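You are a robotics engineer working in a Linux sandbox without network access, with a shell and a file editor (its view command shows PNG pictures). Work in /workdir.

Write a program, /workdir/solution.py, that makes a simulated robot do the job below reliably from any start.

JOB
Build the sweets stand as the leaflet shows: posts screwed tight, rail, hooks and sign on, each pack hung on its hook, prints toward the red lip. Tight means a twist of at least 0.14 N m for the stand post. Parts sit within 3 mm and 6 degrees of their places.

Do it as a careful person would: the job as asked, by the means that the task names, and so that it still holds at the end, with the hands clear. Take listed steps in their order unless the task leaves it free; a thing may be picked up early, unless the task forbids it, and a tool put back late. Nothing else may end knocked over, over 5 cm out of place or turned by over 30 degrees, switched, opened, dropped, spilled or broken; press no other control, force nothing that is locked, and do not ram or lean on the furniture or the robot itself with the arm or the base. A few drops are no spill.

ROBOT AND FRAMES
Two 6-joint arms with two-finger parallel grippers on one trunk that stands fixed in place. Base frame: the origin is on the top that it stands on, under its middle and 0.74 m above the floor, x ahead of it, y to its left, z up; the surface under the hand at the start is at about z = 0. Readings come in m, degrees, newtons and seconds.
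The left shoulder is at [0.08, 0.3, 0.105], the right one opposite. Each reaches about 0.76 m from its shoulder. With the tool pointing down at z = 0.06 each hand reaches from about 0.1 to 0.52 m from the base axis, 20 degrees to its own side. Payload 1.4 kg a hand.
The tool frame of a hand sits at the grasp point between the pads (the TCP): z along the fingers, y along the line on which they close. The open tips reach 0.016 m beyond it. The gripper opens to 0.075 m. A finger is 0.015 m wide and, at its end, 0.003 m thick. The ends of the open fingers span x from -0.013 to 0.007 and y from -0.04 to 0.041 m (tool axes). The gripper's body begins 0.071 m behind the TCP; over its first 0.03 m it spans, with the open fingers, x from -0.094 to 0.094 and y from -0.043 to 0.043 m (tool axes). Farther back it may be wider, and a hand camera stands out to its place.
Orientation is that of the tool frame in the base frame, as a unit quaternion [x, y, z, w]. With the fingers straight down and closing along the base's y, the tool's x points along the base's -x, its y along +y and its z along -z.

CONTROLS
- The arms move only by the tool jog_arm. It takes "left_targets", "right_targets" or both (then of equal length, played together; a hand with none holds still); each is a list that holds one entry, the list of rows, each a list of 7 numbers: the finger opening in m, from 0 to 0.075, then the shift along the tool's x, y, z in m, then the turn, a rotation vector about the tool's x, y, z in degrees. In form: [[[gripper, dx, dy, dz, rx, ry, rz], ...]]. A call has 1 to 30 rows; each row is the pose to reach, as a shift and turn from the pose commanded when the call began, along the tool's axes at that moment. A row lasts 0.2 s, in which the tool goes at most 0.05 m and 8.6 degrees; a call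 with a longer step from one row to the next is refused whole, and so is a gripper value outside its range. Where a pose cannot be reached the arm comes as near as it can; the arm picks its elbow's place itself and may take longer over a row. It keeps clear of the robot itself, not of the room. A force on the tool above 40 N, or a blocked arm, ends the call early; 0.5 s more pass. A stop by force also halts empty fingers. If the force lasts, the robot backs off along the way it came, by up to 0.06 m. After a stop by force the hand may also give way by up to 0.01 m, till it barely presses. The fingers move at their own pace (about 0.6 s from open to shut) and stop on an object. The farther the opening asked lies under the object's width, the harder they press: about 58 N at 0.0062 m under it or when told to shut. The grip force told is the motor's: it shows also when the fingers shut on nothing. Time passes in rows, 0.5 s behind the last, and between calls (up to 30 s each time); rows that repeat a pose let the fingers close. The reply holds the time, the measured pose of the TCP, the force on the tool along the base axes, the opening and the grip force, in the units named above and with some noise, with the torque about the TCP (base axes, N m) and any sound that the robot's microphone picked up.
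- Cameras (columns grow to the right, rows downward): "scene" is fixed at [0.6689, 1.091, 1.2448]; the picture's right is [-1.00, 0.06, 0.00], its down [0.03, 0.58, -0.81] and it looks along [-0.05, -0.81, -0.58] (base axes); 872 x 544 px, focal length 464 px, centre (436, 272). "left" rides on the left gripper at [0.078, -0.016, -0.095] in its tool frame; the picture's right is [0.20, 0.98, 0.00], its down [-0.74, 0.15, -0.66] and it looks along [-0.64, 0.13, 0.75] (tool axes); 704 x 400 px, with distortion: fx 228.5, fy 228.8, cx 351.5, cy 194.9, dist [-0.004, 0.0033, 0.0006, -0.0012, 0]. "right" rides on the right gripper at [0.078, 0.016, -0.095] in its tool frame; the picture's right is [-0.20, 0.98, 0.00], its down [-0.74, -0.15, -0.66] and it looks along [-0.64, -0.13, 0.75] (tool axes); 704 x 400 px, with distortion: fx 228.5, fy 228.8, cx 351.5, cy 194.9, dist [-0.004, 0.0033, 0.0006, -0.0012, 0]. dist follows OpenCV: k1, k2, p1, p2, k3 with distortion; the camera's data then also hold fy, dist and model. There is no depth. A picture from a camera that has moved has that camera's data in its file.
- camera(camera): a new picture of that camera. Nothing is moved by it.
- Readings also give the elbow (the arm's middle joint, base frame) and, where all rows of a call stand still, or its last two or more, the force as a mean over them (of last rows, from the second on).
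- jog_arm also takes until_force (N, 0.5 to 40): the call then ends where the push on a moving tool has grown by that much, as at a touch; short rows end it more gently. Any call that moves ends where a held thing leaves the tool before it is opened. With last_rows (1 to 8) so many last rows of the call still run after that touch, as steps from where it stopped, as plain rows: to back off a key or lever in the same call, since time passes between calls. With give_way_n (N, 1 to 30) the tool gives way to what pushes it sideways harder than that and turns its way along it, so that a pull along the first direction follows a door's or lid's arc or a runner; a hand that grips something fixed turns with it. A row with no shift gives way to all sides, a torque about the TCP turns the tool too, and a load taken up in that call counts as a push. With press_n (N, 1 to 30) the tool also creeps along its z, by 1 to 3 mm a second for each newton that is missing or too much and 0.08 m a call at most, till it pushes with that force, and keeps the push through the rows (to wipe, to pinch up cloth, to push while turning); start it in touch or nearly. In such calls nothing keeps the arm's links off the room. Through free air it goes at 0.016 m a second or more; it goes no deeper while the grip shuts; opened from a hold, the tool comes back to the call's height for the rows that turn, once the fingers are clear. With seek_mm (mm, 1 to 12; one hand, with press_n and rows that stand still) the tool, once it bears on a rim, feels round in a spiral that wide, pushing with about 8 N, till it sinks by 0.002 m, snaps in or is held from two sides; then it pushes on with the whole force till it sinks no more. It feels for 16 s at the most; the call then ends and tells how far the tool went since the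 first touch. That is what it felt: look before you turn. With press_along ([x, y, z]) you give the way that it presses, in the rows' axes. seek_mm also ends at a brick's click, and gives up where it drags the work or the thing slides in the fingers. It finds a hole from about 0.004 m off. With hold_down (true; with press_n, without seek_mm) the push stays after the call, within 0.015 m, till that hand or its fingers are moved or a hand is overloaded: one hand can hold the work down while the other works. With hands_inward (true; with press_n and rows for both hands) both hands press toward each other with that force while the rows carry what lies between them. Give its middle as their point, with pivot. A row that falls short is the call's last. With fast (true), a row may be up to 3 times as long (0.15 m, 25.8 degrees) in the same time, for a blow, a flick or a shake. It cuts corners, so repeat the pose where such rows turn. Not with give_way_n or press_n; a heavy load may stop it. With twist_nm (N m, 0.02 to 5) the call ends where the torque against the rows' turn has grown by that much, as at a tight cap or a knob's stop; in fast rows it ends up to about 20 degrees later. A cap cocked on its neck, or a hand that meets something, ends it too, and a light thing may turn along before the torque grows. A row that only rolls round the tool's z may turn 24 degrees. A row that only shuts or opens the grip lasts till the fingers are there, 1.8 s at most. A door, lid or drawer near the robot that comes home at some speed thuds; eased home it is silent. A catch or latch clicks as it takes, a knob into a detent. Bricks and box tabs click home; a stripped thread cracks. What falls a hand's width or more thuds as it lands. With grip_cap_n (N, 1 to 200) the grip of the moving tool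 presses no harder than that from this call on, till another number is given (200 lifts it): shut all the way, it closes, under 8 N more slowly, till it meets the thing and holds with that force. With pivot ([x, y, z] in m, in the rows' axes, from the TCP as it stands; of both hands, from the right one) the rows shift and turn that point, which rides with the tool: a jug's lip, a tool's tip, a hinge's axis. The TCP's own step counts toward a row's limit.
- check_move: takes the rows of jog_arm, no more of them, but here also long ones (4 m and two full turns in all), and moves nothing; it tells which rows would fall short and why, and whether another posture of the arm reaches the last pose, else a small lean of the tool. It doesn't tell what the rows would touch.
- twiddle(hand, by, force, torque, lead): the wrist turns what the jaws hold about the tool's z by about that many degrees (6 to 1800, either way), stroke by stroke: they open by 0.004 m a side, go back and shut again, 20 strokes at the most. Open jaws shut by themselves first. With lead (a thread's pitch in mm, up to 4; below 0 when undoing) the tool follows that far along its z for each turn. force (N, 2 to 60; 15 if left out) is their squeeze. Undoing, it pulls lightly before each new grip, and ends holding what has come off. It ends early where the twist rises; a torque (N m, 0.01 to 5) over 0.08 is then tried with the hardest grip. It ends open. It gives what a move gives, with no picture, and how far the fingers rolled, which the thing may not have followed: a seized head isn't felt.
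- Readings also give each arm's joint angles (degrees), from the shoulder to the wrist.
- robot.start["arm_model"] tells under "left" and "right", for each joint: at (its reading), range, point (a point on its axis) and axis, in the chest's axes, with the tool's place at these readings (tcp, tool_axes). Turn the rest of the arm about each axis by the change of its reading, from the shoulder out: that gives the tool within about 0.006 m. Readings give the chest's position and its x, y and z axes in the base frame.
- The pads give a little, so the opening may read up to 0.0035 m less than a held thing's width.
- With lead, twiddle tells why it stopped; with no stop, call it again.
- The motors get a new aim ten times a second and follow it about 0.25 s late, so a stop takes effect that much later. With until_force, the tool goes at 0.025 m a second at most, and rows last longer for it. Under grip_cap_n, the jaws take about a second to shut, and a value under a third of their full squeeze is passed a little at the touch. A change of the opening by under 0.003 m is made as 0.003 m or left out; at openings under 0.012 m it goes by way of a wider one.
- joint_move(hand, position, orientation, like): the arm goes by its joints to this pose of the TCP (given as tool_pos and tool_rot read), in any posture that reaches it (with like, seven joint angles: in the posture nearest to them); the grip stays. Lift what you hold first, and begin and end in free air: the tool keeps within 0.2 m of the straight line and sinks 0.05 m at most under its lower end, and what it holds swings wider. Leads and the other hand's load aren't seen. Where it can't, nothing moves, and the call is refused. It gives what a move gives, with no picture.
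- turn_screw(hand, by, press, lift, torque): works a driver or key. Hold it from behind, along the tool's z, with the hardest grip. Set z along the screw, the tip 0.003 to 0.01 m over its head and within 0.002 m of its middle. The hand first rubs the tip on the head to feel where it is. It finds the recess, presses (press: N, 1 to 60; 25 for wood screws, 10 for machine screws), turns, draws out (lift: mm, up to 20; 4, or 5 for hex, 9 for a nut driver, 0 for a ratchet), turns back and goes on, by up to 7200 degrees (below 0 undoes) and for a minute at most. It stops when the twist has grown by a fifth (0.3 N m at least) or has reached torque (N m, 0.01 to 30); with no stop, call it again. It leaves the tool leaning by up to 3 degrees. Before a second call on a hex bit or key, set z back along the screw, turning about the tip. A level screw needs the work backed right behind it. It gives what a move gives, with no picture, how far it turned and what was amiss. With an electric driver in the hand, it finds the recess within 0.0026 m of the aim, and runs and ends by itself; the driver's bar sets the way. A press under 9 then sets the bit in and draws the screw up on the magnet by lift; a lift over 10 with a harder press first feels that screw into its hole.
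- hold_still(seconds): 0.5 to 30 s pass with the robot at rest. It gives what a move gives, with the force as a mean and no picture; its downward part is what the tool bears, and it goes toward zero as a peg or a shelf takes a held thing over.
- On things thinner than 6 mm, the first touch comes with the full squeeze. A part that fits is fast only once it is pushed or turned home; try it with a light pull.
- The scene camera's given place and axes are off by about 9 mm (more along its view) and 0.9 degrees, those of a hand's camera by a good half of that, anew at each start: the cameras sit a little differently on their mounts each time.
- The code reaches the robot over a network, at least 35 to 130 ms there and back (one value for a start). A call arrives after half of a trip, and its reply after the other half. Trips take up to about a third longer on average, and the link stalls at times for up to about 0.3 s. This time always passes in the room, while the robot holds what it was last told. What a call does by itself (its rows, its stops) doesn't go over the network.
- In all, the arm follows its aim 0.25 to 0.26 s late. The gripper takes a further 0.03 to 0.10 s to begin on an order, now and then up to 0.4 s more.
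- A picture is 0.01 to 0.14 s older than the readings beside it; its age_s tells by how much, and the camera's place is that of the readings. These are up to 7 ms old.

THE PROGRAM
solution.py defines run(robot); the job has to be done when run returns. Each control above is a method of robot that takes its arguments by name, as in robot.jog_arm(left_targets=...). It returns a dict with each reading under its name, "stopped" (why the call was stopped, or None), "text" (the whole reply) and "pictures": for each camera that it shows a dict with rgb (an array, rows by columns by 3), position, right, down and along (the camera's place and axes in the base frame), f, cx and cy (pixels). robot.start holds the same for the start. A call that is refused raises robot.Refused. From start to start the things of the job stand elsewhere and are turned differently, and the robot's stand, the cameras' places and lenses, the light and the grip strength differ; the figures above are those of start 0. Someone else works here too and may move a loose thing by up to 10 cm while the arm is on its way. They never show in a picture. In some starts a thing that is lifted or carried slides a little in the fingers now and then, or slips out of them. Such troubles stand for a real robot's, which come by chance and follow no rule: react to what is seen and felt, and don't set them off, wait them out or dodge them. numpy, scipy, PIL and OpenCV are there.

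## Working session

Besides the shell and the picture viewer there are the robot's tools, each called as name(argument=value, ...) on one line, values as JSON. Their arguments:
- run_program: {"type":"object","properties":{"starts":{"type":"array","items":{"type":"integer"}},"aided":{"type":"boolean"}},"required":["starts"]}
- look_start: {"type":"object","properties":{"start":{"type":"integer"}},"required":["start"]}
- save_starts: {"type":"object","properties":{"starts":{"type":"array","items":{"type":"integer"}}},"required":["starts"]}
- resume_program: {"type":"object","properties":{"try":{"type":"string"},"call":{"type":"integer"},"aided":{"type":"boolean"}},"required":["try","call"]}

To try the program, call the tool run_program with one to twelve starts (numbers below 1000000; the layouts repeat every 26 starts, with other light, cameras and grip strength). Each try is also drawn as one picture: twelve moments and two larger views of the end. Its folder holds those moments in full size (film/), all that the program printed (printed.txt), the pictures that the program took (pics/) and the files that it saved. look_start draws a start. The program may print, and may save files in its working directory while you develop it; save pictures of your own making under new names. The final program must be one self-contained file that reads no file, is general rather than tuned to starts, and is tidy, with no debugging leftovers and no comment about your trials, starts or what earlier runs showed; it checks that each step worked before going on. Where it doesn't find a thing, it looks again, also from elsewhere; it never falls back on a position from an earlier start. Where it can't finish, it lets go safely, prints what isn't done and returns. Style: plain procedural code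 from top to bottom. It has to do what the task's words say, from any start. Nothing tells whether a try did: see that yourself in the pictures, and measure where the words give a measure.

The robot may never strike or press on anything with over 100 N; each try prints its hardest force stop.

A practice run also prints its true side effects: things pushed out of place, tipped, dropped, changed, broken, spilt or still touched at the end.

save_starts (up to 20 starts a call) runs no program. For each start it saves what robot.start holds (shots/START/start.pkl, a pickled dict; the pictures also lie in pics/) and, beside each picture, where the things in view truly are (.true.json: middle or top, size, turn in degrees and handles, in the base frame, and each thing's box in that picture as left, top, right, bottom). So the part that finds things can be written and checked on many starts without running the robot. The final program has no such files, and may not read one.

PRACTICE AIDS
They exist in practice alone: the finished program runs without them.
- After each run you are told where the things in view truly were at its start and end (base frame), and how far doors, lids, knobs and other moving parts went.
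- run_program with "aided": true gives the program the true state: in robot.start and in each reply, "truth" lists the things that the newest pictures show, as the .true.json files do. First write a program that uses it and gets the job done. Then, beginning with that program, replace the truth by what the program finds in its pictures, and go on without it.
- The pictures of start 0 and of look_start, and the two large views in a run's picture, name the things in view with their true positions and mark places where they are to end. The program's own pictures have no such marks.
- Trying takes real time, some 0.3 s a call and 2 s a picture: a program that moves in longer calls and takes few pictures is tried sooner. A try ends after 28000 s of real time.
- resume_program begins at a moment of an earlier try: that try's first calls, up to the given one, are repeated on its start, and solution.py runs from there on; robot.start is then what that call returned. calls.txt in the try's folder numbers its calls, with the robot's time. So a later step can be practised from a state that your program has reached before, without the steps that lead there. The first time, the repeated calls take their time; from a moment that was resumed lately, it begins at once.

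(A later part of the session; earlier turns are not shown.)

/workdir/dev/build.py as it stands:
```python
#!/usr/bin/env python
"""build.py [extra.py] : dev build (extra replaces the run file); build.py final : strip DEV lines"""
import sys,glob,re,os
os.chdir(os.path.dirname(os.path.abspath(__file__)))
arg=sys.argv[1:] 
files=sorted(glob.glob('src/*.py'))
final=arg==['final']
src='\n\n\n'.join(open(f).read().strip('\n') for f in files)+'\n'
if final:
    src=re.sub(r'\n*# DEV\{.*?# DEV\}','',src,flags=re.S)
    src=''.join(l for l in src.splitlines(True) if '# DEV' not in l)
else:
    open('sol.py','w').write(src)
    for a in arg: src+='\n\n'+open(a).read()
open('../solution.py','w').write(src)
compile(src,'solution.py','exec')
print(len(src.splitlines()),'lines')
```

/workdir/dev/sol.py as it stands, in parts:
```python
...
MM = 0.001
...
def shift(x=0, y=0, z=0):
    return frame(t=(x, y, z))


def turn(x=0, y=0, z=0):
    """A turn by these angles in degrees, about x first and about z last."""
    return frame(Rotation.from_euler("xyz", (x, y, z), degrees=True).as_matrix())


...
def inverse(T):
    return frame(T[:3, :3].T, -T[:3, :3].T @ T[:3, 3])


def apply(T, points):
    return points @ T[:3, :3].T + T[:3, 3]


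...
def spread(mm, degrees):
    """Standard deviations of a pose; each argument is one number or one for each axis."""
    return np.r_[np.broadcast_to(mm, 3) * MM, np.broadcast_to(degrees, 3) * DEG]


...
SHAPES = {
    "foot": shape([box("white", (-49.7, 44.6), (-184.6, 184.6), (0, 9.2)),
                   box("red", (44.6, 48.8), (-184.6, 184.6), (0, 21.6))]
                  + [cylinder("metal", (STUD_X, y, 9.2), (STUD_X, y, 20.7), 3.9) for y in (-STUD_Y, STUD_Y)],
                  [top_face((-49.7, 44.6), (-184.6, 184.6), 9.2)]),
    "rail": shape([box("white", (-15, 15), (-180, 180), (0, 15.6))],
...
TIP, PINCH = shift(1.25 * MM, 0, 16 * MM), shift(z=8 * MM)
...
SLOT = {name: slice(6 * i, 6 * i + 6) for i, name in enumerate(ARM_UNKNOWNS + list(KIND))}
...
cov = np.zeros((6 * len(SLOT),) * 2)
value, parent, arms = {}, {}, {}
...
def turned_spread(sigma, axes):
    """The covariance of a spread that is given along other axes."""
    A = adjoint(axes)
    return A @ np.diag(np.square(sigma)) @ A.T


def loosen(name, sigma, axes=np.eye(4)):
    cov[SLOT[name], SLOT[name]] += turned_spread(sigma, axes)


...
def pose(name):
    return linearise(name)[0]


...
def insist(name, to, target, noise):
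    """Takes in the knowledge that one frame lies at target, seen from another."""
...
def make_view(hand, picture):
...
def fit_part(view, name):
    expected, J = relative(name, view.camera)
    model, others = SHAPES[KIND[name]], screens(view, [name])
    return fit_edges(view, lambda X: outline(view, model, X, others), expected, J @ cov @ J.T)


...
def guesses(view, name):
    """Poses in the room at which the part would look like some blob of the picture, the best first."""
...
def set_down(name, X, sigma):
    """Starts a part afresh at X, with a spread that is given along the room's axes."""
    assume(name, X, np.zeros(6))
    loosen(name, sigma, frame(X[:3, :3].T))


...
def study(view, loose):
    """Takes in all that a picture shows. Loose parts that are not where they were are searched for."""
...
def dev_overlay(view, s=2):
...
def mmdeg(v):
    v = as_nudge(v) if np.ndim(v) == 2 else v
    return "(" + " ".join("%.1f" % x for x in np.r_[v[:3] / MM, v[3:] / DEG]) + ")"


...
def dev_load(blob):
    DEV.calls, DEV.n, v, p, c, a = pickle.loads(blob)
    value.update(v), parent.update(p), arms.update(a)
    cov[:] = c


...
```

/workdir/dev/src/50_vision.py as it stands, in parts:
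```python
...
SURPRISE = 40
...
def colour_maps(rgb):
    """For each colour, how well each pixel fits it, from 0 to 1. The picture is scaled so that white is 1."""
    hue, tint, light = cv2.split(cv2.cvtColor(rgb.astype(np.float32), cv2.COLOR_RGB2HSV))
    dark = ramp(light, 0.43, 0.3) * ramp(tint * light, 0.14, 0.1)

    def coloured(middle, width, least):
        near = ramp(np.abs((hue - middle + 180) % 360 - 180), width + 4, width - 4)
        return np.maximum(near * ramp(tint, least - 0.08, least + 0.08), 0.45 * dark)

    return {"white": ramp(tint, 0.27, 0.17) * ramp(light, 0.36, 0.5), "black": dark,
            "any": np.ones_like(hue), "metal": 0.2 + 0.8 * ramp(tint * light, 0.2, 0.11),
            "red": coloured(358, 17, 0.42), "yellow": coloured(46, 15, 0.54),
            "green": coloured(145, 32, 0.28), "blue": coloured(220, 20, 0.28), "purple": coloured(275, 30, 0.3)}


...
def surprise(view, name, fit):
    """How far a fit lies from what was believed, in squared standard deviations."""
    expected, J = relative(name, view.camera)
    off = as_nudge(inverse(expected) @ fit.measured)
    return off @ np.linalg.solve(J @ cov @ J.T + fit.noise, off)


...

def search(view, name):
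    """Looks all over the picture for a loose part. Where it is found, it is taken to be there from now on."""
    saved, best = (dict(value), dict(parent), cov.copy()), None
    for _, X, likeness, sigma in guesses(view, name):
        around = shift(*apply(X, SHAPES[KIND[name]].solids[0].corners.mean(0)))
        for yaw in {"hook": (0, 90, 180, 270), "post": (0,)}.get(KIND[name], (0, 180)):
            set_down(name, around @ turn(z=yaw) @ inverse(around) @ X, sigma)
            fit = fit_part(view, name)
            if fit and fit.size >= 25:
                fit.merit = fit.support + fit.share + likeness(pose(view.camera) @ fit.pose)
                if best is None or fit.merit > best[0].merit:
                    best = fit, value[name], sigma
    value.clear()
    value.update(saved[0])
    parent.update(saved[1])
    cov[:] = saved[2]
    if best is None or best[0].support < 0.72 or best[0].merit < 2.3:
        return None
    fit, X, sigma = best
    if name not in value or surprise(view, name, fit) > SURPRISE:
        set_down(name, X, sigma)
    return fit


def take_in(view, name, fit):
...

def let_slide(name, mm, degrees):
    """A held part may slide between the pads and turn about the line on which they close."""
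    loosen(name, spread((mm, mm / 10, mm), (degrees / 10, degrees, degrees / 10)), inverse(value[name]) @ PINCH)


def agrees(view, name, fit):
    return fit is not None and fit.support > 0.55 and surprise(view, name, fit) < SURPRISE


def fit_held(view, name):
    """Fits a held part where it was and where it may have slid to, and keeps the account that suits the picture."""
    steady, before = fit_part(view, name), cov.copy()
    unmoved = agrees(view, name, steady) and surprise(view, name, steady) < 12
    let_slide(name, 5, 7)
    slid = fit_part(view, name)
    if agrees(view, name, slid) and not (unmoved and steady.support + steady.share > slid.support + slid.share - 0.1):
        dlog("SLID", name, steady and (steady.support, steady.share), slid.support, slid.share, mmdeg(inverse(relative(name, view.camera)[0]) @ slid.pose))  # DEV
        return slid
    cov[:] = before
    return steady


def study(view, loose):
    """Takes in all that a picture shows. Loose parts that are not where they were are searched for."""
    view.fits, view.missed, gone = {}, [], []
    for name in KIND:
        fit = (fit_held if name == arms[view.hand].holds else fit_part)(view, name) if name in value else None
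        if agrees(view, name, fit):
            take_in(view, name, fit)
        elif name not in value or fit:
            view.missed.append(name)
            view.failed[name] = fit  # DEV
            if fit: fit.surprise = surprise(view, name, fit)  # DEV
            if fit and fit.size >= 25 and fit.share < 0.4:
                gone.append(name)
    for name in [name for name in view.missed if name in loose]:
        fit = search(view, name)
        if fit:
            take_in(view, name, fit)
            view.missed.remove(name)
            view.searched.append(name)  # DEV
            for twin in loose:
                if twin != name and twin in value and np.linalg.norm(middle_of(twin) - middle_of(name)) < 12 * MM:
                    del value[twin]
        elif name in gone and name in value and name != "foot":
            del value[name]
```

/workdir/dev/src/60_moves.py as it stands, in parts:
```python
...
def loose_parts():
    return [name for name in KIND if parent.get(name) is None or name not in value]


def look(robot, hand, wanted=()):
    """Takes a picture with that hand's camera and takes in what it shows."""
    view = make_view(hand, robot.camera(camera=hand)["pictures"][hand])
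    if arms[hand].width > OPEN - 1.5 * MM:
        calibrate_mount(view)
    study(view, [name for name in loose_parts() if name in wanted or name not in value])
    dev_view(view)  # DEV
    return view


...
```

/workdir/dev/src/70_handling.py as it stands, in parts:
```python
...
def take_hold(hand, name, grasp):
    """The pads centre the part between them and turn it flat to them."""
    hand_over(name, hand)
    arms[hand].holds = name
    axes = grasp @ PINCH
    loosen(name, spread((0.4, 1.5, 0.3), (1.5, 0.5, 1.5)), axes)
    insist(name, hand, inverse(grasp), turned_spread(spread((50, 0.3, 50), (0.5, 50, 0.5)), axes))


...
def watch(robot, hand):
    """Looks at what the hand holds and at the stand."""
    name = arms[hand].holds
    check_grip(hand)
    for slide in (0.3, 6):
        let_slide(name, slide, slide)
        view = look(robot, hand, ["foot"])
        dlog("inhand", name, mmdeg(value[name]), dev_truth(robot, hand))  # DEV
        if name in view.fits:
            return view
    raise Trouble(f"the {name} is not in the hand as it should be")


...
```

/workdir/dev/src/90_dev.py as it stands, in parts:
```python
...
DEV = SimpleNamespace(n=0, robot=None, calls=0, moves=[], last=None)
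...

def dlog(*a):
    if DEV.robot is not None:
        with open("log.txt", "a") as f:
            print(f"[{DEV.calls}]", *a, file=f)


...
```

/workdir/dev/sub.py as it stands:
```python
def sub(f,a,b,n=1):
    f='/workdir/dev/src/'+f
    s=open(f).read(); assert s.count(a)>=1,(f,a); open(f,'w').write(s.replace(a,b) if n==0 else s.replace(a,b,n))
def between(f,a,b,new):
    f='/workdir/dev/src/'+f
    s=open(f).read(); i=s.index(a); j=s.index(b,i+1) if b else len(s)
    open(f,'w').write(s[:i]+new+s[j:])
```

View /workdir/v/a.png

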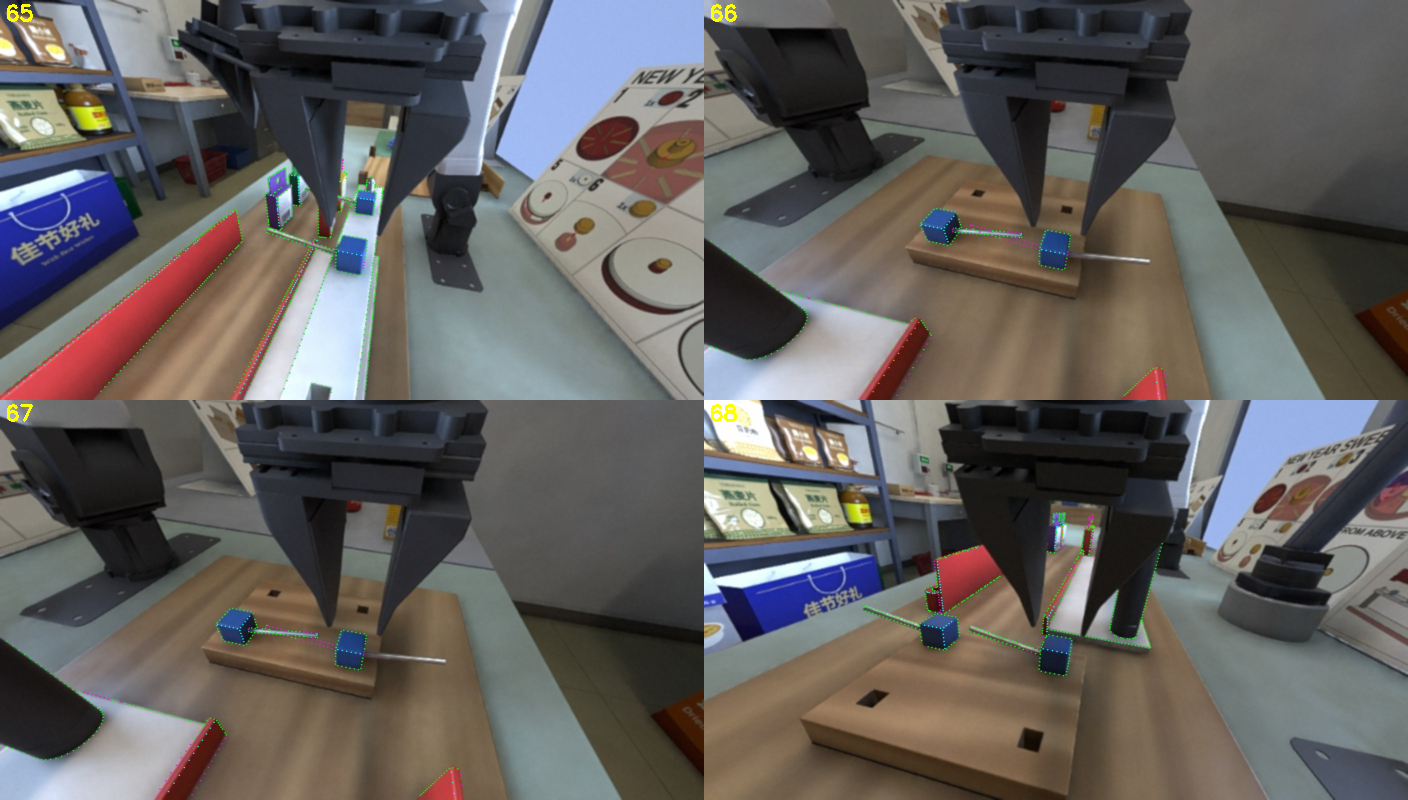

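```bash
cd /workdir/dev; cat /workdir/runs/035_start4/pics/299_left.json; ls /workdir/runs/035_start4/pics | grep "29[0-9]\|30[0-9]"; cat > rp.py <<'E'
"""offline helpers"""
import sol, pickle, json, glob, cv2, numpy as np
from sol import *
np.set_printoptions(linewidth=200, suppress=True, precision=2)
def pic(run, call, hand):
    f=f'/workdir/runs/{run}/pics/{call:03d}_{hand}'
    p=json.load(open(f+'.json')); p['rgb']=cv2.imread(f+'.png')[:,:,::-1]; return p
def cp(run, tag):
    value.clear(); parent.clear(); dev_load(open(f'/workdir/runs/{run}/cp_{tag}.pkl','rb').read())
def state(run, n):
    """belief just before overlay n was studied -> view, wanted"""
    value.clear(); parent.clear()
    call,hand,wanted,v,p,c,a=pickle.load(open(f'/workdir/runs/{run}/s/{n:03d}.pkl','rb'))
    value.update(v); parent.update(p); arms.update(a); cov[:]=c
    return make_view(hand,pic(run,call,hand)),wanted
def show(*views, half=None):
    I=[dev_overlay(v) for v in views]
    if len(I)>1:
        I=[cv2.resize(i,(704,400),interpolation=cv2.INTER_AREA) for i in I]
        if len(I)%2:I.append(I[0]*0)
        I=[np.vstack([np.hstack(I[i:i+2]) for i in range(0,len(I),2)])]
    cv2.imwrite('/workdir/v/a.png',I[0])
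E
cat > t1.py <<'E'
from rp import *
cp('035_start4','trouble301')
v=make_view('left',pic('035_start4',299,'left'))
study(v,[])
print(v.missed,{n:round(f.support,2) for n,f in v.fits.items()})
for g in guesses(v,'hook 4'):
    print(g[0],mmdeg(g[1]))
    X=g[1]; around=shift(*apply(X, SHAPES['hook'].solids[0].corners.mean(0)))
    for yaw in (0,90,180,270):
        set_down('hook 4', around @ turn(z=yaw) @ inverse(around) @ X, g[3]); f=fit_part(v,'hook 4')
        print(yaw, f and (f.support,f.share,f.size,g[2](pose(v.camera)@f.pose), mmdeg(pose(v.camera)@f.pose)))
E
python t1.py
```

```text
291_left.json
291_left.png
295_left.json
295_left.png
302_left.json
302_left.png
309_left.json
309_left.pngcat: /workdir/runs/035_start4/pics/299_left.json: No such file or directory
Traceback (most recent call last):
  File "/workdir/dev/t1.py", line 3, in <module>
    v=make_view('left',pic('035_start4',299,'left'))
                       ~~~^^^^^^^^^^^^^^^^^^^^^^^^^
  File "/workdir/dev/rp.py", line 7, in pic
    p=json.load(open(f+'.json')); p['rgb']=cv2.imread(f+'.png')[:,:,::-1]; return p
                ~~~~^^^^^^^^^^^
FileNotFoundError: [Errno 2] No such file or directory: '/workdir/runs/035_start4/pics/299_left.json'
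```

```bash
df -h /workdir | tail -1; du -sh /workdir/runs; cd /workdir/dev; ls /workdir/runs/035_start4/pics | wc -l; cat > t1.py <<'E'
from rp import *
cp('035_start4','trouble301')
for c in (295,302): print(json.load(open(f'/workdir/runs/035_start4/pics/{c}_left.json')))
print(value['hook 4'] if 'hook 4' in value else None)
cp('035_start4','step5'); print(mmdeg(value['hook 4']), mmdeg(value['hook 3']))
E
python t1.py; grep -n "ho4" /workdir/runs/035_start4/log.txt | cut -c1-260 | head -20
```

```text
/dev/vda        252G  2.8G   79G   4% /
1.1G	/workdir/runs
316
{'position': [0.1767, -0.0408, 0.239], 'right': [0.9821, 0.1764, -0.0656], 'down': [0.1218, -0.3301, 0.936], 'along': [0.1435, -0.9273, -0.3457], 'f': 228.5, 'cx': 351.5, 'cy': 194.9, 'fy': 228.8, 'dist': [-0.004, 0.0033, 0.0006, -0.0012, 0], 'model': 'radial', 'age_s': 0.082}
{'position': [0.1785, -0.0382, 0.2293], 'right': [0.9818, 0.1783, -0.0663], 'down': [0.1205, -0.313, 0.9421], 'along': [0.1472, -0.9329, -0.3288], 'f': 228.5, 'cx': 351.5, 'cy': 194.9, 'fy': 228.8, 'dist': [-0.004, 0.0033, 0.0006, -0.0012, 0], 'model': 'radial', 'age_s': 0.071}
None
(334.4 212.9 26.3 -1.8 -0.6 179.9) (249.0 212.3 26.1 0.4 -0.2 0.9)
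3:[10] o3 l fot:0.99/1 ral:1.00/1 sin:0.85/5 po1:0.73/1 ho3:0.98/1 *pur:0.97/0 *ho4:0.78/0 |
4:[12] o4 l fot:0.85/1 ral:0.99/1 sin:0.81/1 pur:0.83/0 red:0.69/2 po1:0.65/3 ho3:0.95/1 ho4:0.66/2 *po2:1.00/0 |
5:[14] o5 l fot:0.60/7 ral:1.00/0 sin:0.90/2 po1:0.83/0 ho1:1.00/0 ho2:1.00/0 ho3:0.94/0 ho4:0.92/1 |
6:[16] o6 l fot:1.00/1 ral:1.00/0 sin:0.97/0 po1:0.80/1 ho1:1.00/2 ho2:0.96/1 ho3:1.00/3 ho4:0.86/2 |
7:[19] o7 r fot:0.92/0 ral:1.00/4 sin:0.97/2 pur:0.98/1 red:0.89/2 po1:1.00/0 po2:1.00/2 ho1:1.00/0 ho2:1.00/0 ho3:1.00/1 ho4:0.64/1 *yel:0.77/2 *gre:1.00/0 |
8:[21] o8 r fot:0.99/5 ral:0.89/1 sin:0.75/1 ho1:0.94/1 ho2:1.00/1 ho3:0.81/1 ho4:0.77/0 |
10:[25] o10 r fot:0.94/2 ral:0.96/0 sin:0.76/1 pur:0.97/0 po1:1.00/1 ho1:1.00/1 ho2:1.00/0 ho3:1.00/0 ho4:0.81/0 |
15:[35] o13 l fot:0.98/1 ral:0.93/0 sin:1.00/1 po1:0.98/2 ho1:1.00/0 ho2:1.00/1 ho3:1.00/2 ho4:0.82/0 |
16:[38] o14 l fot:0.89/1 ral:0.92/0 sin:1.00/0 po1:0.75/1 ho1:1.00/0 ho2:0.93/1 ho3:0.96/1 ho4:0.87/1 |
17:[40] o15 l fot:1.00/0 ral:1.00/0 po1:0.90/1 po2:0.65/0 ho1:0.93/4 ho2:0.94/1 ho3:0.93/2 ho4:0.83/1 |
21:[47] o16 l fot:0.93/1 ral:1.00/0 sin:1.00/1 po1:0.90/0 ho1:1.00/2 ho2:0.94/0 ho3:1.00/1 ho4:0.82/0 |
23:[51] o17 l fot:0.97/1 ral:0.97/0 sin:0.96/0 po1:0.68/1 po2:1.00/1 ho1:0.97/2 ho2:0.96/5 ho3:0.96/1 ho4:0.85/1 |
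26:[53] o18 l fot:0.97/5 ral:0.99/2 sin:0.90/2 po1:0.77/0 po2:0.87/5 ho1:0.95/2 ho2:0.97/2 ho3:0.98/1 ho4:0.88/1 |
35:[64] o20 l fot:0.96/2 ral:1.00/2 sin:1.00/1 po1:0.88/4 ho2:1.00/1 ho3:0.91/0 ho4:0.77/0 |
39:[69] o21 l fot:0.95/0 ral:1.00/1 sin:1.00/1 po1:0.95/3 ho2:1.00/1 ho3:0.90/1 ho4:0.71/0 |
43:[74] o22 l fot:0.98/0 ral:1.00/1 sin:1.00/1 po1:0.89/3 ho2:1.00/0 ho3:0.90/1 ho4:0.90/0 |
47:[79] o23 l fot:0.98/1 ral:1.00/1 sin:1.00/1 po1:0.89/3 ho2:1.00/0 ho3:0.91/0 ho4:0.81/0 |
51:[84] o24 l fot:0.98/0 ral:1.00/1 sin:1.00/1 po1:0.89/2 ho2:1.00/0 ho3:1.00/0 ho4:0.78/1 |
55:[89] o25 l fot:0.98/1 ral:1.00/0 sin:1.00/1 po1:0.94/2 ho2:1.00/0 ho3:1.00/0 ho4:0.76/0 |
59:[94] o26 l fot:0.95/1 ral:1.00/0 sin:1.00/0 po1:0.93/2 ho2:1.00/0 ho3:1.00/1 ho4:0.75/0 |
```

```bash
cd /workdir/dev
cat > p.py <<'E'
from sub import *
sub('50_vision.py','"green": coloured(145, 32, 0.28)','"green": coloured(130, 48, 0.25)')
between('50_vision.py','def let_slide','def agrees','''def let_slide(name, mm, degrees, down=0):
    """A held part may slide between the pads, mostly downward, and turn about the line on which they close."""
    loosen(name, spread((mm, mm / 10, mm), (degrees / 10, degrees, degrees / 10)), inverse(value[name]) @ PINCH)
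    across = inverse(value[name])[:3, 1]
    fall = pose(name)[2, :3] - across * (across @ pose(name)[2, :3])
    cov[SLOT[name], SLOT[name]][:3, :3] += np.outer(fall, fall) * (down * MM) ** 2


''')
sub('50_vision.py','let_slide(name, 5, 7)','let_slide(name, 1.2, 7, down=5)')
sub('50_vision.py','''    return fit is not None and fit.support > 0.55 and surprise(view, name, fit) < SURPRISE''',
'''    least = 1.3 - fit.share if fit and name == arms[view.hand].holds else 0.55
    return fit is not None and fit.support > least and surprise(view, name, fit) < SURPRISE''')
sub('70_handling.py','''    loosen(name, spread((0.4, 1.5, 0.3), (1.5, 0.5, 1.5)), axes)
    insist(name, hand, inverse(grasp), turned_spread(spread((50, 0.3, 50), (0.5, 50, 0.5)), axes))''',
'''    loosen(name, spread((0.4, 1.5, 0.3), (1.5, 0.5, 3)), axes)
    insist(name, hand, inverse(grasp), turned_spread(spread((50, 0.4, 50), (0.7, 50, 1.5)), axes))''')
sub('70_handling.py','for slide in (0.3, 6):','for slide in (0.3, 8):')
sub('50_vision.py','''def search(view, name):
    """Looks all over the picture for a loose part. Where it is found, it is taken to be there from now on."""''',
'''def search(view, name, rival=None):
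    """Looks all over the picture for a loose part. Where it beats its rival fit, it is taken to be from now on."""''')
sub('50_vision.py','''    fit, X, sigma = best
''','''    fit, X, sigma = best
    if rival and fit.support + fit.share < rival.support + rival.share + 0.15:
        return None
''')
sub('50_vision.py','''        if agrees(view, name, fit):
            take_in(view, name, fit)
''','''        if agrees(view, name, fit) and name in loose and fit.support < 0.85:
            view.missed.append(name)
            weak[name] = fit
        elif agrees(view, name, fit):
            take_in(view, name, fit)
''')
sub('50_vision.py','view.fits, view.missed, gone = {}, [], []','view.fits, view.missed, gone, weak = {}, [], [], {}')
sub('50_vision.py','''        fit = search(view, name)
        if fit:''','''        fit = search(view, name, weak.get(name)) or weak.get(name)
        if fit and (name in value):''')
sub('50_vision.py','''            view.searched.append(name)  # DEV''','''            if fit is not weak.get(name): view.searched.append(name)  # DEV''')
sub('60_moves.py','''    view = make_view(hand, robot.camera(camera=hand)["pictures"][hand])
''','''    picture = robot.camera(camera=hand)["pictures"][hand]
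    dev_state(hand, wanted, picture)  # DEV
    view = make_view(hand, picture)
''')
sub('90_dev.py','def dlog(','''def dev_state(hand, wanted, picture):
    import os
    os.makedirs("s", exist_ok=True)
    picture = dict(picture, rgb=cv2.imencode(".png", picture["rgb"])[1])
    pickle.dump((DEV.calls, hand, list(wanted), value, parent, cov.astype(np.float64), arms, picture, DEV.last.get("truth")), open(f"s{DEV.n + 1:03d}.pkl", "wb"))


def dlog(''')
sub('90_dev.py','''    import os
    os.makedirs("s", exist_ok=True)
''','')
E
python p.py; ./build.py; python - <<'E'
s=open('/workdir/dev/rp.py').read()
a=s.index("    call,hand,wanted"); b=s.index("def show")
s=s[:a]+'''    call,hand,wanted,v,p,c,a,picture,truth=pickle.load(open(f'/workdir/runs/{run}/s{n:03d}.pkl','rb'))
    value.update(v); parent.update(p); arms.update(a); cov[:]=c
    picture['rgb']=cv2.imdecode(picture['rgb'],1)
    view=make_view(hand,picture); view.truth=truth; view.call=call
    return view,[name for name in loose_parts() if name in wanted or name not in value]
'''+s[b:]
open('/workdir/dev/rp.py','w').write(s)
E
sed -n '/^def study/,$p' src/50_vision.py
```

```text
1666 lines
def study(view, loose):
    """Takes in all that a picture shows. Loose parts that are not where they were are searched for."""
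    view.fits, view.missed, gone, weak = {}, [], [], {}
    for name in KIND:
        fit = (fit_held if name == arms[view.hand].holds else fit_part)(view, name) if name in value else None
        if agrees(view, name, fit) and name in loose and fit.support < 0.85:
            view.missed.append(name)
            weak[name] = fit
        elif agrees(view, name, fit):
            take_in(view, name, fit)
        elif name not in value or fit:
            view.missed.append(name)
            view.failed[name] = fit  # DEV
            if fit: fit.surprise = surprise(view, name, fit)  # DEV
            if fit and fit.size >= 25 and fit.share < 0.4:
                gone.append(name)
    for name in [name for name in view.missed if name in loose]:
        fit = search(view, name, weak.get(name)) or weak.get(name)
        if fit and (name in value):
            take_in(view, name, fit)
            view.missed.remove(name)
            if fit is not weak.get(name): view.searched.append(name)  # DEV
            for twin in loose:
                if twin != name and twin in value and np.linalg.norm(middle_of(twin) - middle_of(name)) < 12 * MM:
                    del value[twin]
        elif name in gone and name in value and name != "foot":
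            del value[name]
```

run_program(starts=[8,9,10,11,12,13,14,15], aided=true)

```text
start 8: the program ran to its end; ended at 835 s after 557 calls; force stops 0; side effects: none; picture: runs/036_start8/film.png
truly, at the start (base frame, m): hook rail middle [0.325, -0.034, 0.016], turned 89.0 degrees; header sign middle [0.4, -0.034, 0.037], turned 91.0 degrees; display hook middle [0.362, 0.211, 0.028], turned 90.0 degrees; display hook middle [0.362, 0.266, 0.028], turned 90.0 degrees; mint drops pack middle [0.355, -0.369, 0.056], turned 87.0 degrees; display hook middle [0.277, 0.211, 0.028], turned 90.0 degrees; ginger candy pack middle [0.27, -0.369, 0.056], turned 92.0 degrees; display hook middle [0.277, 0.266, 0.028], turned 90.0 degrees; plum candy pack middle [0.355, -0.279, 0.056], turned 85.0 degrees; stand post middle [0.17, 0.211, 0.072], turned 90.0 degrees; hook block middle [0.293, 0.238, 0.017], turned 90.0 degrees; spice box middle [0.355, 0.517, 0.035], turned 87.0 degrees; sesame paste jar middle [0.235, 0.52, 0.033], turned 94.0 degrees; sweets stand board middle [0.285, -0.034, 0.004], turned 90.0 degrees; stand foot middle [0.225, -0.034, 0.019], turned 90.0 degrees; tea box middle [0.365, 0.62, 0.038], turned 96.0 degrees
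truly, at the end (base frame, m): hook rail middle [0.199, -0.035, 0.122], turned 90.0 degrees; header sign middle [0.197, -0.035, 0.159], turned 90.0 degrees; display hook middle [0.227, 0.082, 0.13], turned 90.0 degrees; haw flakes pack middle [0.239, -0.153, 0.101], turned 90.0 degrees; display hook middle [0.226, -0.073, 0.13], turned 90.0 degrees; display hook middle [0.227, 0.005, 0.13], turned 90.0 degrees; ginger candy pack middle [0.24, 0.005, 0.102], turned 89.0 degrees; display hook middle [0.226, -0.152, 0.13], turned 90.0 degrees; plum candy pack middle [0.239, 0.082, 0.102], turned 90.0 degrees; stand post middle [0.198, -0.199, 0.082], turned 96.0 degrees; stand post middle [0.198, 0.131, 0.082], turned 83.0 degrees; hook block middle [0.291, 0.238, 0.017], turned 90.0 degrees; spice box middle [0.355, 0.517, 0.035], turned 87.0 degrees; sesame paste jar middle [0.235, 0.52, 0.033], turned 94.0 degrees; sweets stand board middle [0.285, -0.035, 0.004], turned 90.0 degrees; stand foot middle [0.224, -0.034, 0.019], turned 90.0 degrees

start 9: the program ran to its end; ended at 914 s after 596 calls; force stops 0; side effects: none; picture: runs/036_start9/film.png
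truly, at the start (base frame, m): hook rail middle [0.325, -0.034, 0.016], turned 89.0 degrees; header sign middle [0.4, -0.034, 0.037], turned 91.0 degrees; display hook middle [0.362, 0.211, 0.028], turned 90.0 degrees; haw flakes pack middle [0.27, -0.279, 0.056], turned 94.0 degrees; display hook middle [0.362, 0.266, 0.028], turned 90.0 degrees; mint drops pack middle [0.355, -0.369, 0.056], turned 87.0 degrees; display hook middle [0.277, 0.211, 0.028], turned 90.0 degrees; ginger candy pack middle [0.27, -0.369, 0.056], turned 92.0 degrees; display hook middle [0.277, 0.266, 0.028], turned 90.0 degrees; plum candy pack middle [0.355, -0.279, 0.056], turned 85.0 degrees; stand post middle [0.17, -0.279, 0.072], turned 91.0 degrees; stand post middle [0.17, 0.211, 0.072], turned 90.0 degrees; hook block middle [0.293, 0.238, 0.017], turned 90.0 degrees; spice box middle [0.355, 0.517, 0.035], turned 87.0 degrees; sesame paste jar middle [0.235, 0.52, 0.033], turned 94.0 degrees; sweets stand board middle [0.285, -0.034, 0.004], turned 90.0 degrees
truly, at the end (base frame, m): hook rail middle [0.198, -0.036, 0.122], turned 90.0 degrees; header sign middle [0.197, -0.035, 0.159], turned 90.0 degrees; haw flakes pack middle [0.239, -0.153, 0.101], turned 90.0 degrees; mint drops pack middle [0.239, -0.075, 0.101], turned 89.0 degrees; stand post middle [0.197, 0.13, 0.082], turned 81.0 degrees; hook block middle [0.292, 0.237, 0.017], turned 90.0 degrees; spice box middle [0.355, 0.517, 0.035], turned 87.0 degrees; sesame paste jar middle [0.235, 0.52, 0.033], turned 94.0 degrees; sweets stand board middle [0.285, -0.035, 0.004], turned 90.0 degrees; stand foot middle [0.224, -0.035, 0.019], turned 90.0 degrees; tea box middle [0.365, 0.62, 0.038], turned 96.0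 degrees; chilli paste jar middle [0.245, 0.62, 0.037], turned 86.0 degrees; bag tray middle [0.145, -0.625, 0.022], turned 90.0 degrees
Trying again: the hook 4 did not go into its hole
Trying again: the purple pack has slipped out of the fingers

start 10: the program ran to its end; ended at 782 s after 528 calls; force stops 0; side effects: none; picture: runs/036_start10/film.png
truly, at the start (base frame, m): hook rail middle [0.325, -0.034, 0.016], turned 89.0 degrees; header sign middle [0.4, -0.034, 0.037], turned 91.0 degrees; display hook middle [0.362, 0.211, 0.028], turned 90.0 degrees; haw flakes pack middle [0.27, -0.279, 0.056], turned 94.0 degrees; display hook middle [0.362, 0.266, 0.028], turned 90.0 degrees; mint drops pack middle [0.355, -0.369, 0.056], turned 87.0 degrees; ginger candy pack middle [0.27, -0.369, 0.056], turned 92.0 degrees; display hook middle [0.277, 0.266, 0.028], turned 90.0 degrees; plum candy pack middle [0.355, -0.279, 0.056], turned 85.0 degrees; stand post middle [0.17, -0.279, 0.072], turned 90.0 degrees; stand post middle [0.17, 0.211, 0.072], turned 90.0 degrees; hook block middle [0.293, 0.238, 0.017], turned 90.0 degrees; spice box middle [0.355, 0.517, 0.035], turned 87.0 degrees; sesame paste jar middle [0.235, 0.52, 0.033], turned 94.0 degrees; sweets stand board middle [0.285, -0.034, 0.004], turned 90.0 degrees; stand foot middle [0.225, -0.034, 0.019], turned 90.0 degrees
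truly, at the end (base frame, m): hook rail middle [0.199, -0.034, 0.122], turned 90.0 degrees; header sign middle [0.197, -0.035, 0.159], turned 90.0 degrees; display hook middle [0.226, 0.083, 0.13], turned 90.0 degrees; haw flakes pack middle [0.24, -0.151, 0.101], turned 90.0 degrees; display hook middle [0.226, -0.073, 0.13], turned 90.0 degrees; mint drops pack middle [0.239, -0.073, 0.102], turned 90.0 degrees; display hook middle [0.226, 0.004, 0.13], turned 90.0 degrees; ginger candy pack middle [0.241, 0.004, 0.102], turned 90.0 degrees; display hook middle [0.227, -0.151, 0.13], turned 90.0 degrees; plum candy pack middle [0.239, 0.082, 0.102], turned 91.0 degrees; stand post middle [0.198, -0.2, 0.082], turned 115.0 degrees; stand post middle [0.198, 0.13, 0.082], turned 103.0 degrees; hook block middle [0.292, 0.238, 0.017], turned 90.0 degrees; spice box middle [0.355, 0.517, 0.035], turned 87.0 degrees; sesame paste jar middle [0.235, 0.52, 0.033], turned 94.0 degrees; sweets stand board middle [0.285, -0.035, 0.004], turned 90.0 degrees

start 11: the program ran to its end; ended at 882 s after 582 calls; force stops 0; side effects: none; picture: runs/036_start11/film.png
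truly, at the start (base frame, m): hook rail middle [0.325, -0.034, 0.016], turned 89.0 degrees; header sign middle [0.4, -0.034, 0.037], turned 91.0 degrees; display hook middle [0.362, 0.211, 0.028], turned 90.0 degrees; haw flakes pack middle [0.27, -0.279, 0.056], turned 94.0 degrees; display hook middle [0.362, 0.266, 0.028], turned 90.0 degrees; mint drops pack middle [0.355, -0.369, 0.056], turned 87.0 degrees; display hook middle [0.277, 0.211, 0.028], turned 90.0 degrees; ginger candy pack middle [0.27, -0.369, 0.056], turned 92.0 degrees; display hook middle [0.277, 0.266, 0.028], turned 90.0 degrees; plum candy pack middle [0.355, -0.279, 0.056], turned 85.0 degrees; stand post middle [0.17, -0.279, 0.072], turned 90.0 degrees; stand post middle [0.17, 0.211, 0.072], turned 90.0 degrees; hook block middle [0.293, 0.238, 0.017], turned 90.0 degrees; spice box middle [0.355, 0.517, 0.035], turned 87.0 degrees; sesame paste jar middle [0.235, 0.52, 0.033], turned 94.0 degrees; sweets stand board middle [0.285, -0.034, 0.004], turned 90.0 degrees
truly, at the end (base frame, m): hook rail middle [0.198, -0.036, 0.122], turned 90.0 degrees; header sign middle [0.197, -0.035, 0.159], turned 90.0 degrees; display hook middle [0.226, 0.081, 0.13], turned 90.0 degrees; haw flakes pack middle [0.239, -0.154, 0.101], turned 90.0 degrees; display hook middle [0.226, -0.075, 0.13], turned 90.0 degrees; display hook middle [0.226, 0.002, 0.13], turned 90.0 degrees; ginger candy pack middle [0.24, 0.002, 0.102], turned 90.0 degrees; display hook middle [0.226, -0.154, 0.13], turned 90.0 degrees; plum candy pack middle [0.238, 0.082, 0.101], turned 90.0 degrees; stand post middle [0.198, -0.2, 0.082], turned 113.0 degrees; stand post middle [0.198, 0.13, 0.082], turned 79.0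 degrees; hook block middle [0.292, 0.237, 0.017], turned 90.0 degrees; spice box middle [0.355, 0.517, 0.035], turned 87.0 degrees; sesame paste jar middle [0.235, 0.52, 0.033], turned 94.0 degrees; sweets stand board middle [0.285, -0.035, 0.004], turned 90.0 degrees; stand foot middle [0.224, -0.035, 0.019], turned 90.0 degrees

start 12: the program ran to its end; ended at 811 s after 530 calls; force stops 0; side effects: none; picture: runs/036_start12/film.png
truly, at the start (base frame, m): hook rail middle [0.325, -0.034, 0.016], turned 89.0 degrees; header sign middle [0.4, -0.034, 0.037], turned 91.0 degrees; display hook middle [0.362, 0.211, 0.028], turned 90.0 degrees; display hook middle [0.362, 0.266, 0.028], turned 90.0 degrees; mint drops pack middle [0.355, -0.369, 0.056], turned 87.0 degrees; display hook middle [0.277, 0.211, 0.028], turned 90.0 degrees; ginger candy pack middle [0.27, -0.369, 0.056], turned 92.0 degrees; display hook middle [0.277, 0.266, 0.028], turned 90.0 degrees; plum candy pack middle [0.355, -0.279, 0.056], turned 85.0 degrees; stand post middle [0.17, 0.211, 0.072], turned 90.0 degrees; hook block middle [0.293, 0.238, 0.017], turned 90.0 degrees; spice box middle [0.355, 0.517, 0.035], turned 87.0 degrees; sesame paste jar middle [0.235, 0.52, 0.033], turned 94.0 degrees; sweets stand board middle [0.285, -0.034, 0.004], turned 90.0 degrees; stand foot middle [0.225, -0.034, 0.019], turned 90.0 degrees; tea box middle [0.365, 0.62, 0.038], turned 96.0 degrees
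truly, at the end (base frame, m): hook rail middle [0.198, -0.035, 0.122], turned 90.0 degrees; header sign middle [0.198, -0.035, 0.159], turned 90.0 degrees; display hook middle [0.226, 0.082, 0.13], turned 90.0 degrees; haw flakes pack middle [0.239, -0.152, 0.101], turned 91.0 degrees; display hook middle [0.226, -0.074, 0.13], turned 90.0 degrees; mint drops pack middle [0.239, -0.074, 0.101], turned 90.0 degrees; display hook middle [0.226, 0.004, 0.13], turned 90.0 degrees; ginger candy pack middle [0.238, 0.004, 0.102], turned 91.0 degrees; display hook middle [0.226, -0.152, 0.13], turned 90.0 degrees; plum candy pack middle [0.239, 0.082, 0.101], turned 90.0 degrees; stand post middle [0.198, -0.2, 0.082], turned 96.0 degrees; stand post middle [0.198, 0.13, 0.082], turned 81.0 degrees; hook block middle [0.291, 0.238, 0.017], turned 90.0 degrees; spice box middle [0.355, 0.517, 0.035], turned 87.0 degrees; sesame paste jar middle [0.235, 0.52, 0.033], turned 94.0 degrees; sweets stand board middle [0.285, -0.035, 0.004], turned 90.0 degrees

start 13: the program ran to its end; ended at 872 s after 591 calls; force stops 0; side effects: none; picture: runs/036_start13/film.png
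truly, at the start (base frame, m): hook rail middle [0.325, -0.034, 0.016], turned 89.0 degrees; header sign middle [0.4, -0.034, 0.037], turned 91.0 degrees; display hook middle [0.362, 0.211, 0.028], turned 90.0 degrees; haw flakes pack middle [0.27, -0.279, 0.056], turned 94.0 degrees; display hook middle [0.362, 0.266, 0.028], turned 90.0 degrees; mint drops pack middle [0.355, -0.369, 0.056], turned 87.0 degrees; ginger candy pack middle [0.27, -0.369, 0.056], turned 92.0 degrees; plum candy pack middle [0.355, -0.279, 0.056], turned 85.0 degrees; stand post middle [0.17, -0.279, 0.072], turned 90.0 degrees; hook block middle [0.293, 0.238, 0.017], turned 90.0 degrees; spice box middle [0.355, 0.517, 0.035], turned 87.0 degrees; sesame paste jar middle [0.235, 0.52, 0.033], turned 94.0 degrees; sweets stand board middle [0.285, -0.034, 0.004], turned 90.0 degrees; stand foot middle [0.225, -0.034, 0.019], turned 90.0 degrees; tea box middle [0.365, 0.62, 0.038], turned 96.0 degrees; chilli paste jar middle [0.245, 0.62, 0.037], turned 86.0 degrees
truly, at the end (base frame, m): hook rail middle [0.198, -0.035, 0.122], turned 90.0 degrees; header sign middle [0.197, -0.035, 0.159], turned 90.0 degrees; haw flakes pack middle [0.238, -0.152, 0.101], turned 90.0 degrees; mint drops pack middle [0.239, -0.074, 0.102], turned 90.0 degrees; ginger candy pack middle [0.239, 0.004, 0.102], turned 90.0 degrees; plum candy pack middle [0.239, 0.082, 0.102], turned 90.0 degrees; stand post middle [0.198, -0.2, 0.082], turned 107.0 degrees; hook block middle [0.292, 0.238, 0.017], turned 90.0 degrees; spice box middle [0.355, 0.517, 0.035], turned 87.0 degrees; sesame paste jar middle [0.235, 0.52, 0.033], turned 94.0 degrees; sweets stand board middle [0.285, -0.035, 0.004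], turned 90.0 degrees; stand foot middle [0.224, -0.035, 0.019], turned 90.0 degrees; tea box middle [0.365, 0.62, 0.038], turned 96.0 degrees; chilli paste jar middle [0.245, 0.62, 0.037], turned 86.0 degrees; bag tray middle [0.145, -0.625, 0.022], turned 90.0 degrees
Trying again: the right hand was held up on its way
Trying again: the right hand did not get down to the sign

start 14: the program ran to its end; ended at 897 s after 593 calls; force stops 0; side effects: none; picture: runs/036_start14/film.png
truly, at the start (base frame, m): hook rail middle [0.325, -0.034, 0.016], turned 89.0 degrees; header sign middle [0.4, -0.034, 0.037], turned 91.0 degrees; display hook middle [0.362, 0.211, 0.028], turned 90.0 degrees; haw flakes pack middle [0.27, -0.279, 0.056], turned 94.0 degrees; display hook middle [0.362, 0.266, 0.028], turned 90.0 degrees; mint drops pack middle [0.355, -0.369, 0.056], turned 87.0 degrees; display hook middle [0.277, 0.211, 0.028], turned 90.0 degrees; ginger candy pack middle [0.27, -0.369, 0.056], turned 92.0 degrees; display hook middle [0.277, 0.266, 0.028], turned 90.0 degrees; plum candy pack middle [0.355, -0.279, 0.056], turned 85.0 degrees; stand post middle [0.17, -0.279, 0.072], turned 90.0 degrees; stand post middle [0.17, 0.211, 0.072], turned 90.0 degrees; hook block middle [0.293, 0.238, 0.017], turned 90.0 degrees; spice box middle [0.355, 0.517, 0.035], turned 87.0 degrees; sesame paste jar middle [0.235, 0.52, 0.033], turned 94.0 degrees; sweets stand board middle [0.285, -0.034, 0.004], turned 90.0 degrees
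truly, at the end (base frame, m): hook rail middle [0.198, -0.035, 0.122], turned 90.0 degrees; header sign middle [0.197, -0.035, 0.159], turned 90.0 degrees; display hook middle [0.226, 0.081, 0.13], turned 90.0 degrees; haw flakes pack middle [0.239, -0.152, 0.102], turned 90.0 degrees; display hook middle [0.226, -0.074, 0.13], turned 90.0 degrees; mint drops pack middle [0.238, -0.074, 0.101], turned 90.0 degrees; display hook middle [0.226, 0.004, 0.13], turned 90.0 degrees; ginger candy pack middle [0.239, 0.004, 0.102], turned 90.0 degrees; display hook middle [0.226, -0.152, 0.13], turned 90.0 degrees; plum candy pack middle [0.239, 0.081, 0.102], turned 91.0 degrees; stand post middle [0.198, -0.2, 0.082], turned 125.0 degrees; stand post middle [0.198, 0.13, 0.082], turned 83.0 degrees; hook block middle [0.292, 0.238, 0.017], turned 90.0 degrees; spice box middle [0.355, 0.517, 0.035], turned 87.0 degrees; sweets stand board middle [0.285, -0.035, 0.004], turned 90.0 degrees; stand foot middle [0.224, -0.035, 0.019], turned 90.0 degrees

start 15: the program ran to its end; ended at 852 s after 581 calls; force stops 0; side effects: none; picture: runs/036_start15/film.png
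truly, at the start (base frame, m): hook rail middle [0.325, -0.034, 0.016], turned 89.0 degrees; header sign middle [0.4, -0.034, 0.037], turned 91.0 degrees; display hook middle [0.362, 0.211, 0.028], turned 90.0 degrees; haw flakes pack middle [0.27, -0.279, 0.056], turned 94.0 degrees; display hook middle [0.362, 0.266, 0.028], turned 90.0 degrees; mint drops pack middle [0.355, -0.369, 0.056], turned 87.0 degrees; display hook middle [0.277, 0.211, 0.028], turned 90.0 degrees; ginger candy pack middle [0.27, -0.369, 0.056], turned 92.0 degrees; display hook middle [0.277, 0.266, 0.028], turned 90.0 degrees; plum candy pack middle [0.355, -0.279, 0.056], turned 85.0 degrees; stand post middle [0.17, -0.279, 0.072], turned 90.0 degrees; stand post middle [0.17, 0.211, 0.072], turned 90.0 degrees; hook block middle [0.293, 0.239, 0.017], turned 90.0 degrees; spice box middle [0.355, 0.517, 0.035], turned 87.0 degrees; sesame paste jar middle [0.235, 0.52, 0.033], turned 94.0 degrees; sweets stand board middle [0.285, -0.034, 0.004], turned 90.0 degrees
truly, at the end (base frame, m): hook rail middle [0.198, -0.035, 0.122], turned 90.0 degrees; header sign middle [0.197, -0.034, 0.159], turned 90.0 degrees; display hook middle [0.225, 0.081, 0.13], turned 90.0 degrees; haw flakes pack middle [0.24, -0.153, 0.102], turned 91.0 degrees; display hook middle [0.226, -0.075, 0.13], turned 90.0 degrees; mint drops pack middle [0.237, -0.075, 0.102], turned 90.0 degrees; display hook middle [0.226, 0.004, 0.13], turned 90.0 degrees; ginger candy pack middle [0.237, 0.004, 0.101], turned 90.0 degrees; display hook middle [0.226, -0.153, 0.13], turned 90.0 degrees; plum candy pack middle [0.239, 0.081, 0.102], turned 90.0 degrees; stand post middle [0.198, -0.2, 0.082], turned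 108.0 degrees; stand post middle [0.197, 0.13, 0.082], turned 95.0 degrees; hook block middle [0.292, 0.238, 0.017], turned 90.0 degrees; spice box middle [0.355, 0.517, 0.035], turned 87.0 degrees; sweets stand board middle [0.285, -0.035, 0.004], turned 90.0 degrees; stand foot middle [0.224, -0.034, 0.019], turned 90.0 degrees
```

```bash
cd /workdir/runs; for d in 036_start*; do echo == $d; grep -h "SLID\|TROUBLE\|] seek\|left the tool\|thud" $d/log.txt | sed 's/np.float64//g; s/\([0-9]\.[0-9][0-9]\)[0-9]\{4,\}/\1/g' | cut -c1-130; done
```

```text
== 036_start10
[127] SLID post 1 ((0.86), (0.89)) 0.92 0.94 (-0.0 -0.7 -1.5 0.0 0.7 -0.2)
[275] SLID hook 3 ((0.87), (0.90)) 0.93 0.95 (0.4 -1.1 -1.0 -0.4 0.1 1.3)
== 036_start11
[280] seek [[0.0027, -0.003, -0.0161]]
[341] seek [[0.0003, -0.0033, -0.0153]]
[498] SLID yellow pack ((0.84), (0.92)) 0.93 0.95 (0.3 0.1 -0.2 -0.1 -0.2 -0.0)
== 036_start12
[255] SLID hook 1 ((0.89), (0.95)) 0.99 1.0 (0.0 -0.7 -0.3 0.6 -0.4 -0.3)
[406] SLID purple pack ((0.48), (0.68)) 0.98 0.98 (0.0 4.4 -4.7 2.7 0.1 -0.0)
[459] SLID yellow pack ((0.46), (0.78)) 0.88 0.92 (0.4 4.6 -3.3 2.8 -0.2 0.3)
[513] SLID red pack ((0.37), (0.73)) 0.94 0.96 (-0.1 5.0 -3.3 3.4 0.1 0.0)
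== 036_start13
[212] jog_arm {} stopped in row 4 (right hand): the held thing left the tool; the commanded pose is now the measured one {'time': 
[214] TROUBLE the right hand was held up on its way [('hook rail', [0.338, -0.024, 0.016], 88.0, 0), ('header si', [0.399, -0.035,
[276] SLID hook 2 ((0.76), (0.84)) 0.87 0.92 (0.2 -0.6 -0.9 0.4 0.5 1.6)
[382] SLID hook 4 ((0.87), (0.89)) 0.95 0.96 (0.2 -0.5 -0.5 -1.1 -0.2 -0.6)
[410] TROUBLE the right hand did not get down to the sign [('hook rail', [0.198, -0.035, 0.122], 90.0, 0), ('header si', [0.399, -
[461] SLID purple pack ((0.94), (0.95)) 0.99 1.0 (0.3 1.6 -0.8 -0.2 -0.1 0.2)
== 036_start14
[134] SLID post 1 ((0.79), (0.84)) 0.85 0.90 (0.4 -0.1 -1.2 0.1 0.6 0.2)
== 036_start15
[284] seek [[0.0012, 0.0, -0.0003]]
== 036_start8
[231] SLID rail ((0.41), (0.51)) 0.86 0.90 (-0.1 -0.1 -4.3 -0.3 -0.1 -0.1)
[393] SLID sign ((0.32), (0.44)) 0.90 0.93 (0.0 -0.1 -5.3 0.0 -0.1 -0.2)
[426] SLID purple pack ((0.92), (0.94)) 0.98 0.98 (0.0 0.4 -0.5 -0.6 0.1 0.1)
[512] SLID green pack ((0.77), (0.84)) 0.84 0.89 (0.3 0.3 -0.6 -0.1 -0.1 -0.0)
== 036_start9
[291] seek [[0.0003, -0.002, -0.015]]
[321] SLID hook 3 ((0.92), (0.97)) 0.99 1.0 (0.0 -0.5 -0.3 -0.4 -0.3 -0.2)
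[356] seek [[0.0013, -0.0011, -0.0001]]
[359] TROUBLE the hook 4 did not go into its hole [('hook rail', [0.198, -0.036, 0.122], 90.0, 0), ('header si', [0.399, -0.035, 0
[370] seek [[-0.0002, -0.0014, -0.0149]]
[403] SLID sign ((0.69), (0.76)) 0.93 0.95 (0.0 0.3 -3.5 0.5 -0.0 0.0)
[431] jog_arm {} stopped in row 5 (right hand): the held thing left the tool; the commanded pose is now the measured one {'time': 
[434] TROUBLE the purple pack has slipped out of the fingers [('hook rail', [0.197, -0.036, 0.122], 90.0, 0), ('header si', [0.197
[541] SLID green pack ((0.32), (0.74)) 0.98 0.98 (0.0 5.6 -3.6 3.5 -0.1 0.1)
```

```bash
cd /workdir/dev
cp -r src src_bak2; ./build.py final; grep -n "DEV\|dlog\|dev_\|pickle" ../solution.py; python -m pyflakes ../solution.py 2>&1 | head; python -c "import ast;ast.parse(open('/workdir/solution.py').read())"
```

```text
1560 lines
python3.13: No module named pyflakes
```

run_program(starts=[16])

```text
start 16: the program ran to its end; ended at 874 s after 578 calls; force stops 0; side effects: none; picture: runs/037_start16/film.png
truly, at the start (base frame, m): hook rail middle [0.325, -0.034, 0.016], turned 89.0 degrees; header sign middle [0.4, -0.034, 0.037], turned 91.0 degrees; display hook middle [0.362, 0.211, 0.028], turned 90.0 degrees; display hook middle [0.362, 0.266, 0.028], turned 90.0 degrees; mint drops pack middle [0.355, -0.369, 0.056], turned 87.0 degrees; display hook middle [0.277, 0.211, 0.028], turned 90.0 degrees; ginger candy pack middle [0.27, -0.369, 0.056], turned 92.0 degrees; display hook middle [0.277, 0.266, 0.028], turned 90.0 degrees; plum candy pack middle [0.355, -0.279, 0.056], turned 85.0 degrees; stand post middle [0.17, 0.211, 0.072], turned 90.0 degrees; hook block middle [0.293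, 0.238, 0.017], turned 90.0 degrees; spice box middle [0.355, 0.517, 0.035], turned 87.0 degrees; sesame paste jar middle [0.235, 0.52, 0.033], turned 94.0 degrees; sweets stand board middle [0.285, -0.034, 0.004], turned 90.0 degrees; stand foot middle [0.225, -0.034, 0.019], turned 90.0 degrees; tea box middle [0.365, 0.62, 0.038], turned 96.0 degrees
truly, at the end (base frame, m): hook rail middle [0.199, -0.036, 0.122], turned 90.0 degrees; header sign middle [0.197, -0.035, 0.159], turned 90.0 degrees; display hook middle [0.226, 0.081, 0.13], turned 90.0 degrees; haw flakes pack middle [0.238, -0.153, 0.101], turned 89.0 degrees; display hook middle [0.226, -0.075, 0.13], turned 90.0 degrees; mint drops pack middle [0.24, -0.075, 0.102], turned 90.0 degrees; display hook middle [0.226, 0.003, 0.13], turned 90.0 degrees; ginger candy pack middle [0.24, 0.004, 0.102], turned 90.0 degrees; display hook middle [0.226, -0.153, 0.13], turned 90.0 degrees; plum candy pack middle [0.24, 0.081, 0.102], turned 90.0 degrees; stand post middle [0.198, -0.2, 0.082], turned 73.0 degrees; stand post middle [0.198, 0.13, 0.082], turned 106.0 degrees; hook block middle [0.292, 0.238, 0.017], turned 90.0 degrees; spice box middle [0.355, 0.517, 0.035], turned 87.0 degrees; sesame paste jar middle [0.235, 0.52, 0.033], turned 94.0 degrees; sweets stand board middle [0.285, -0.035, 0.004], turned 90.0 degrees
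Trying again: the sign did not go onto the pins
Trying again: the sign did not go onto the pins
```

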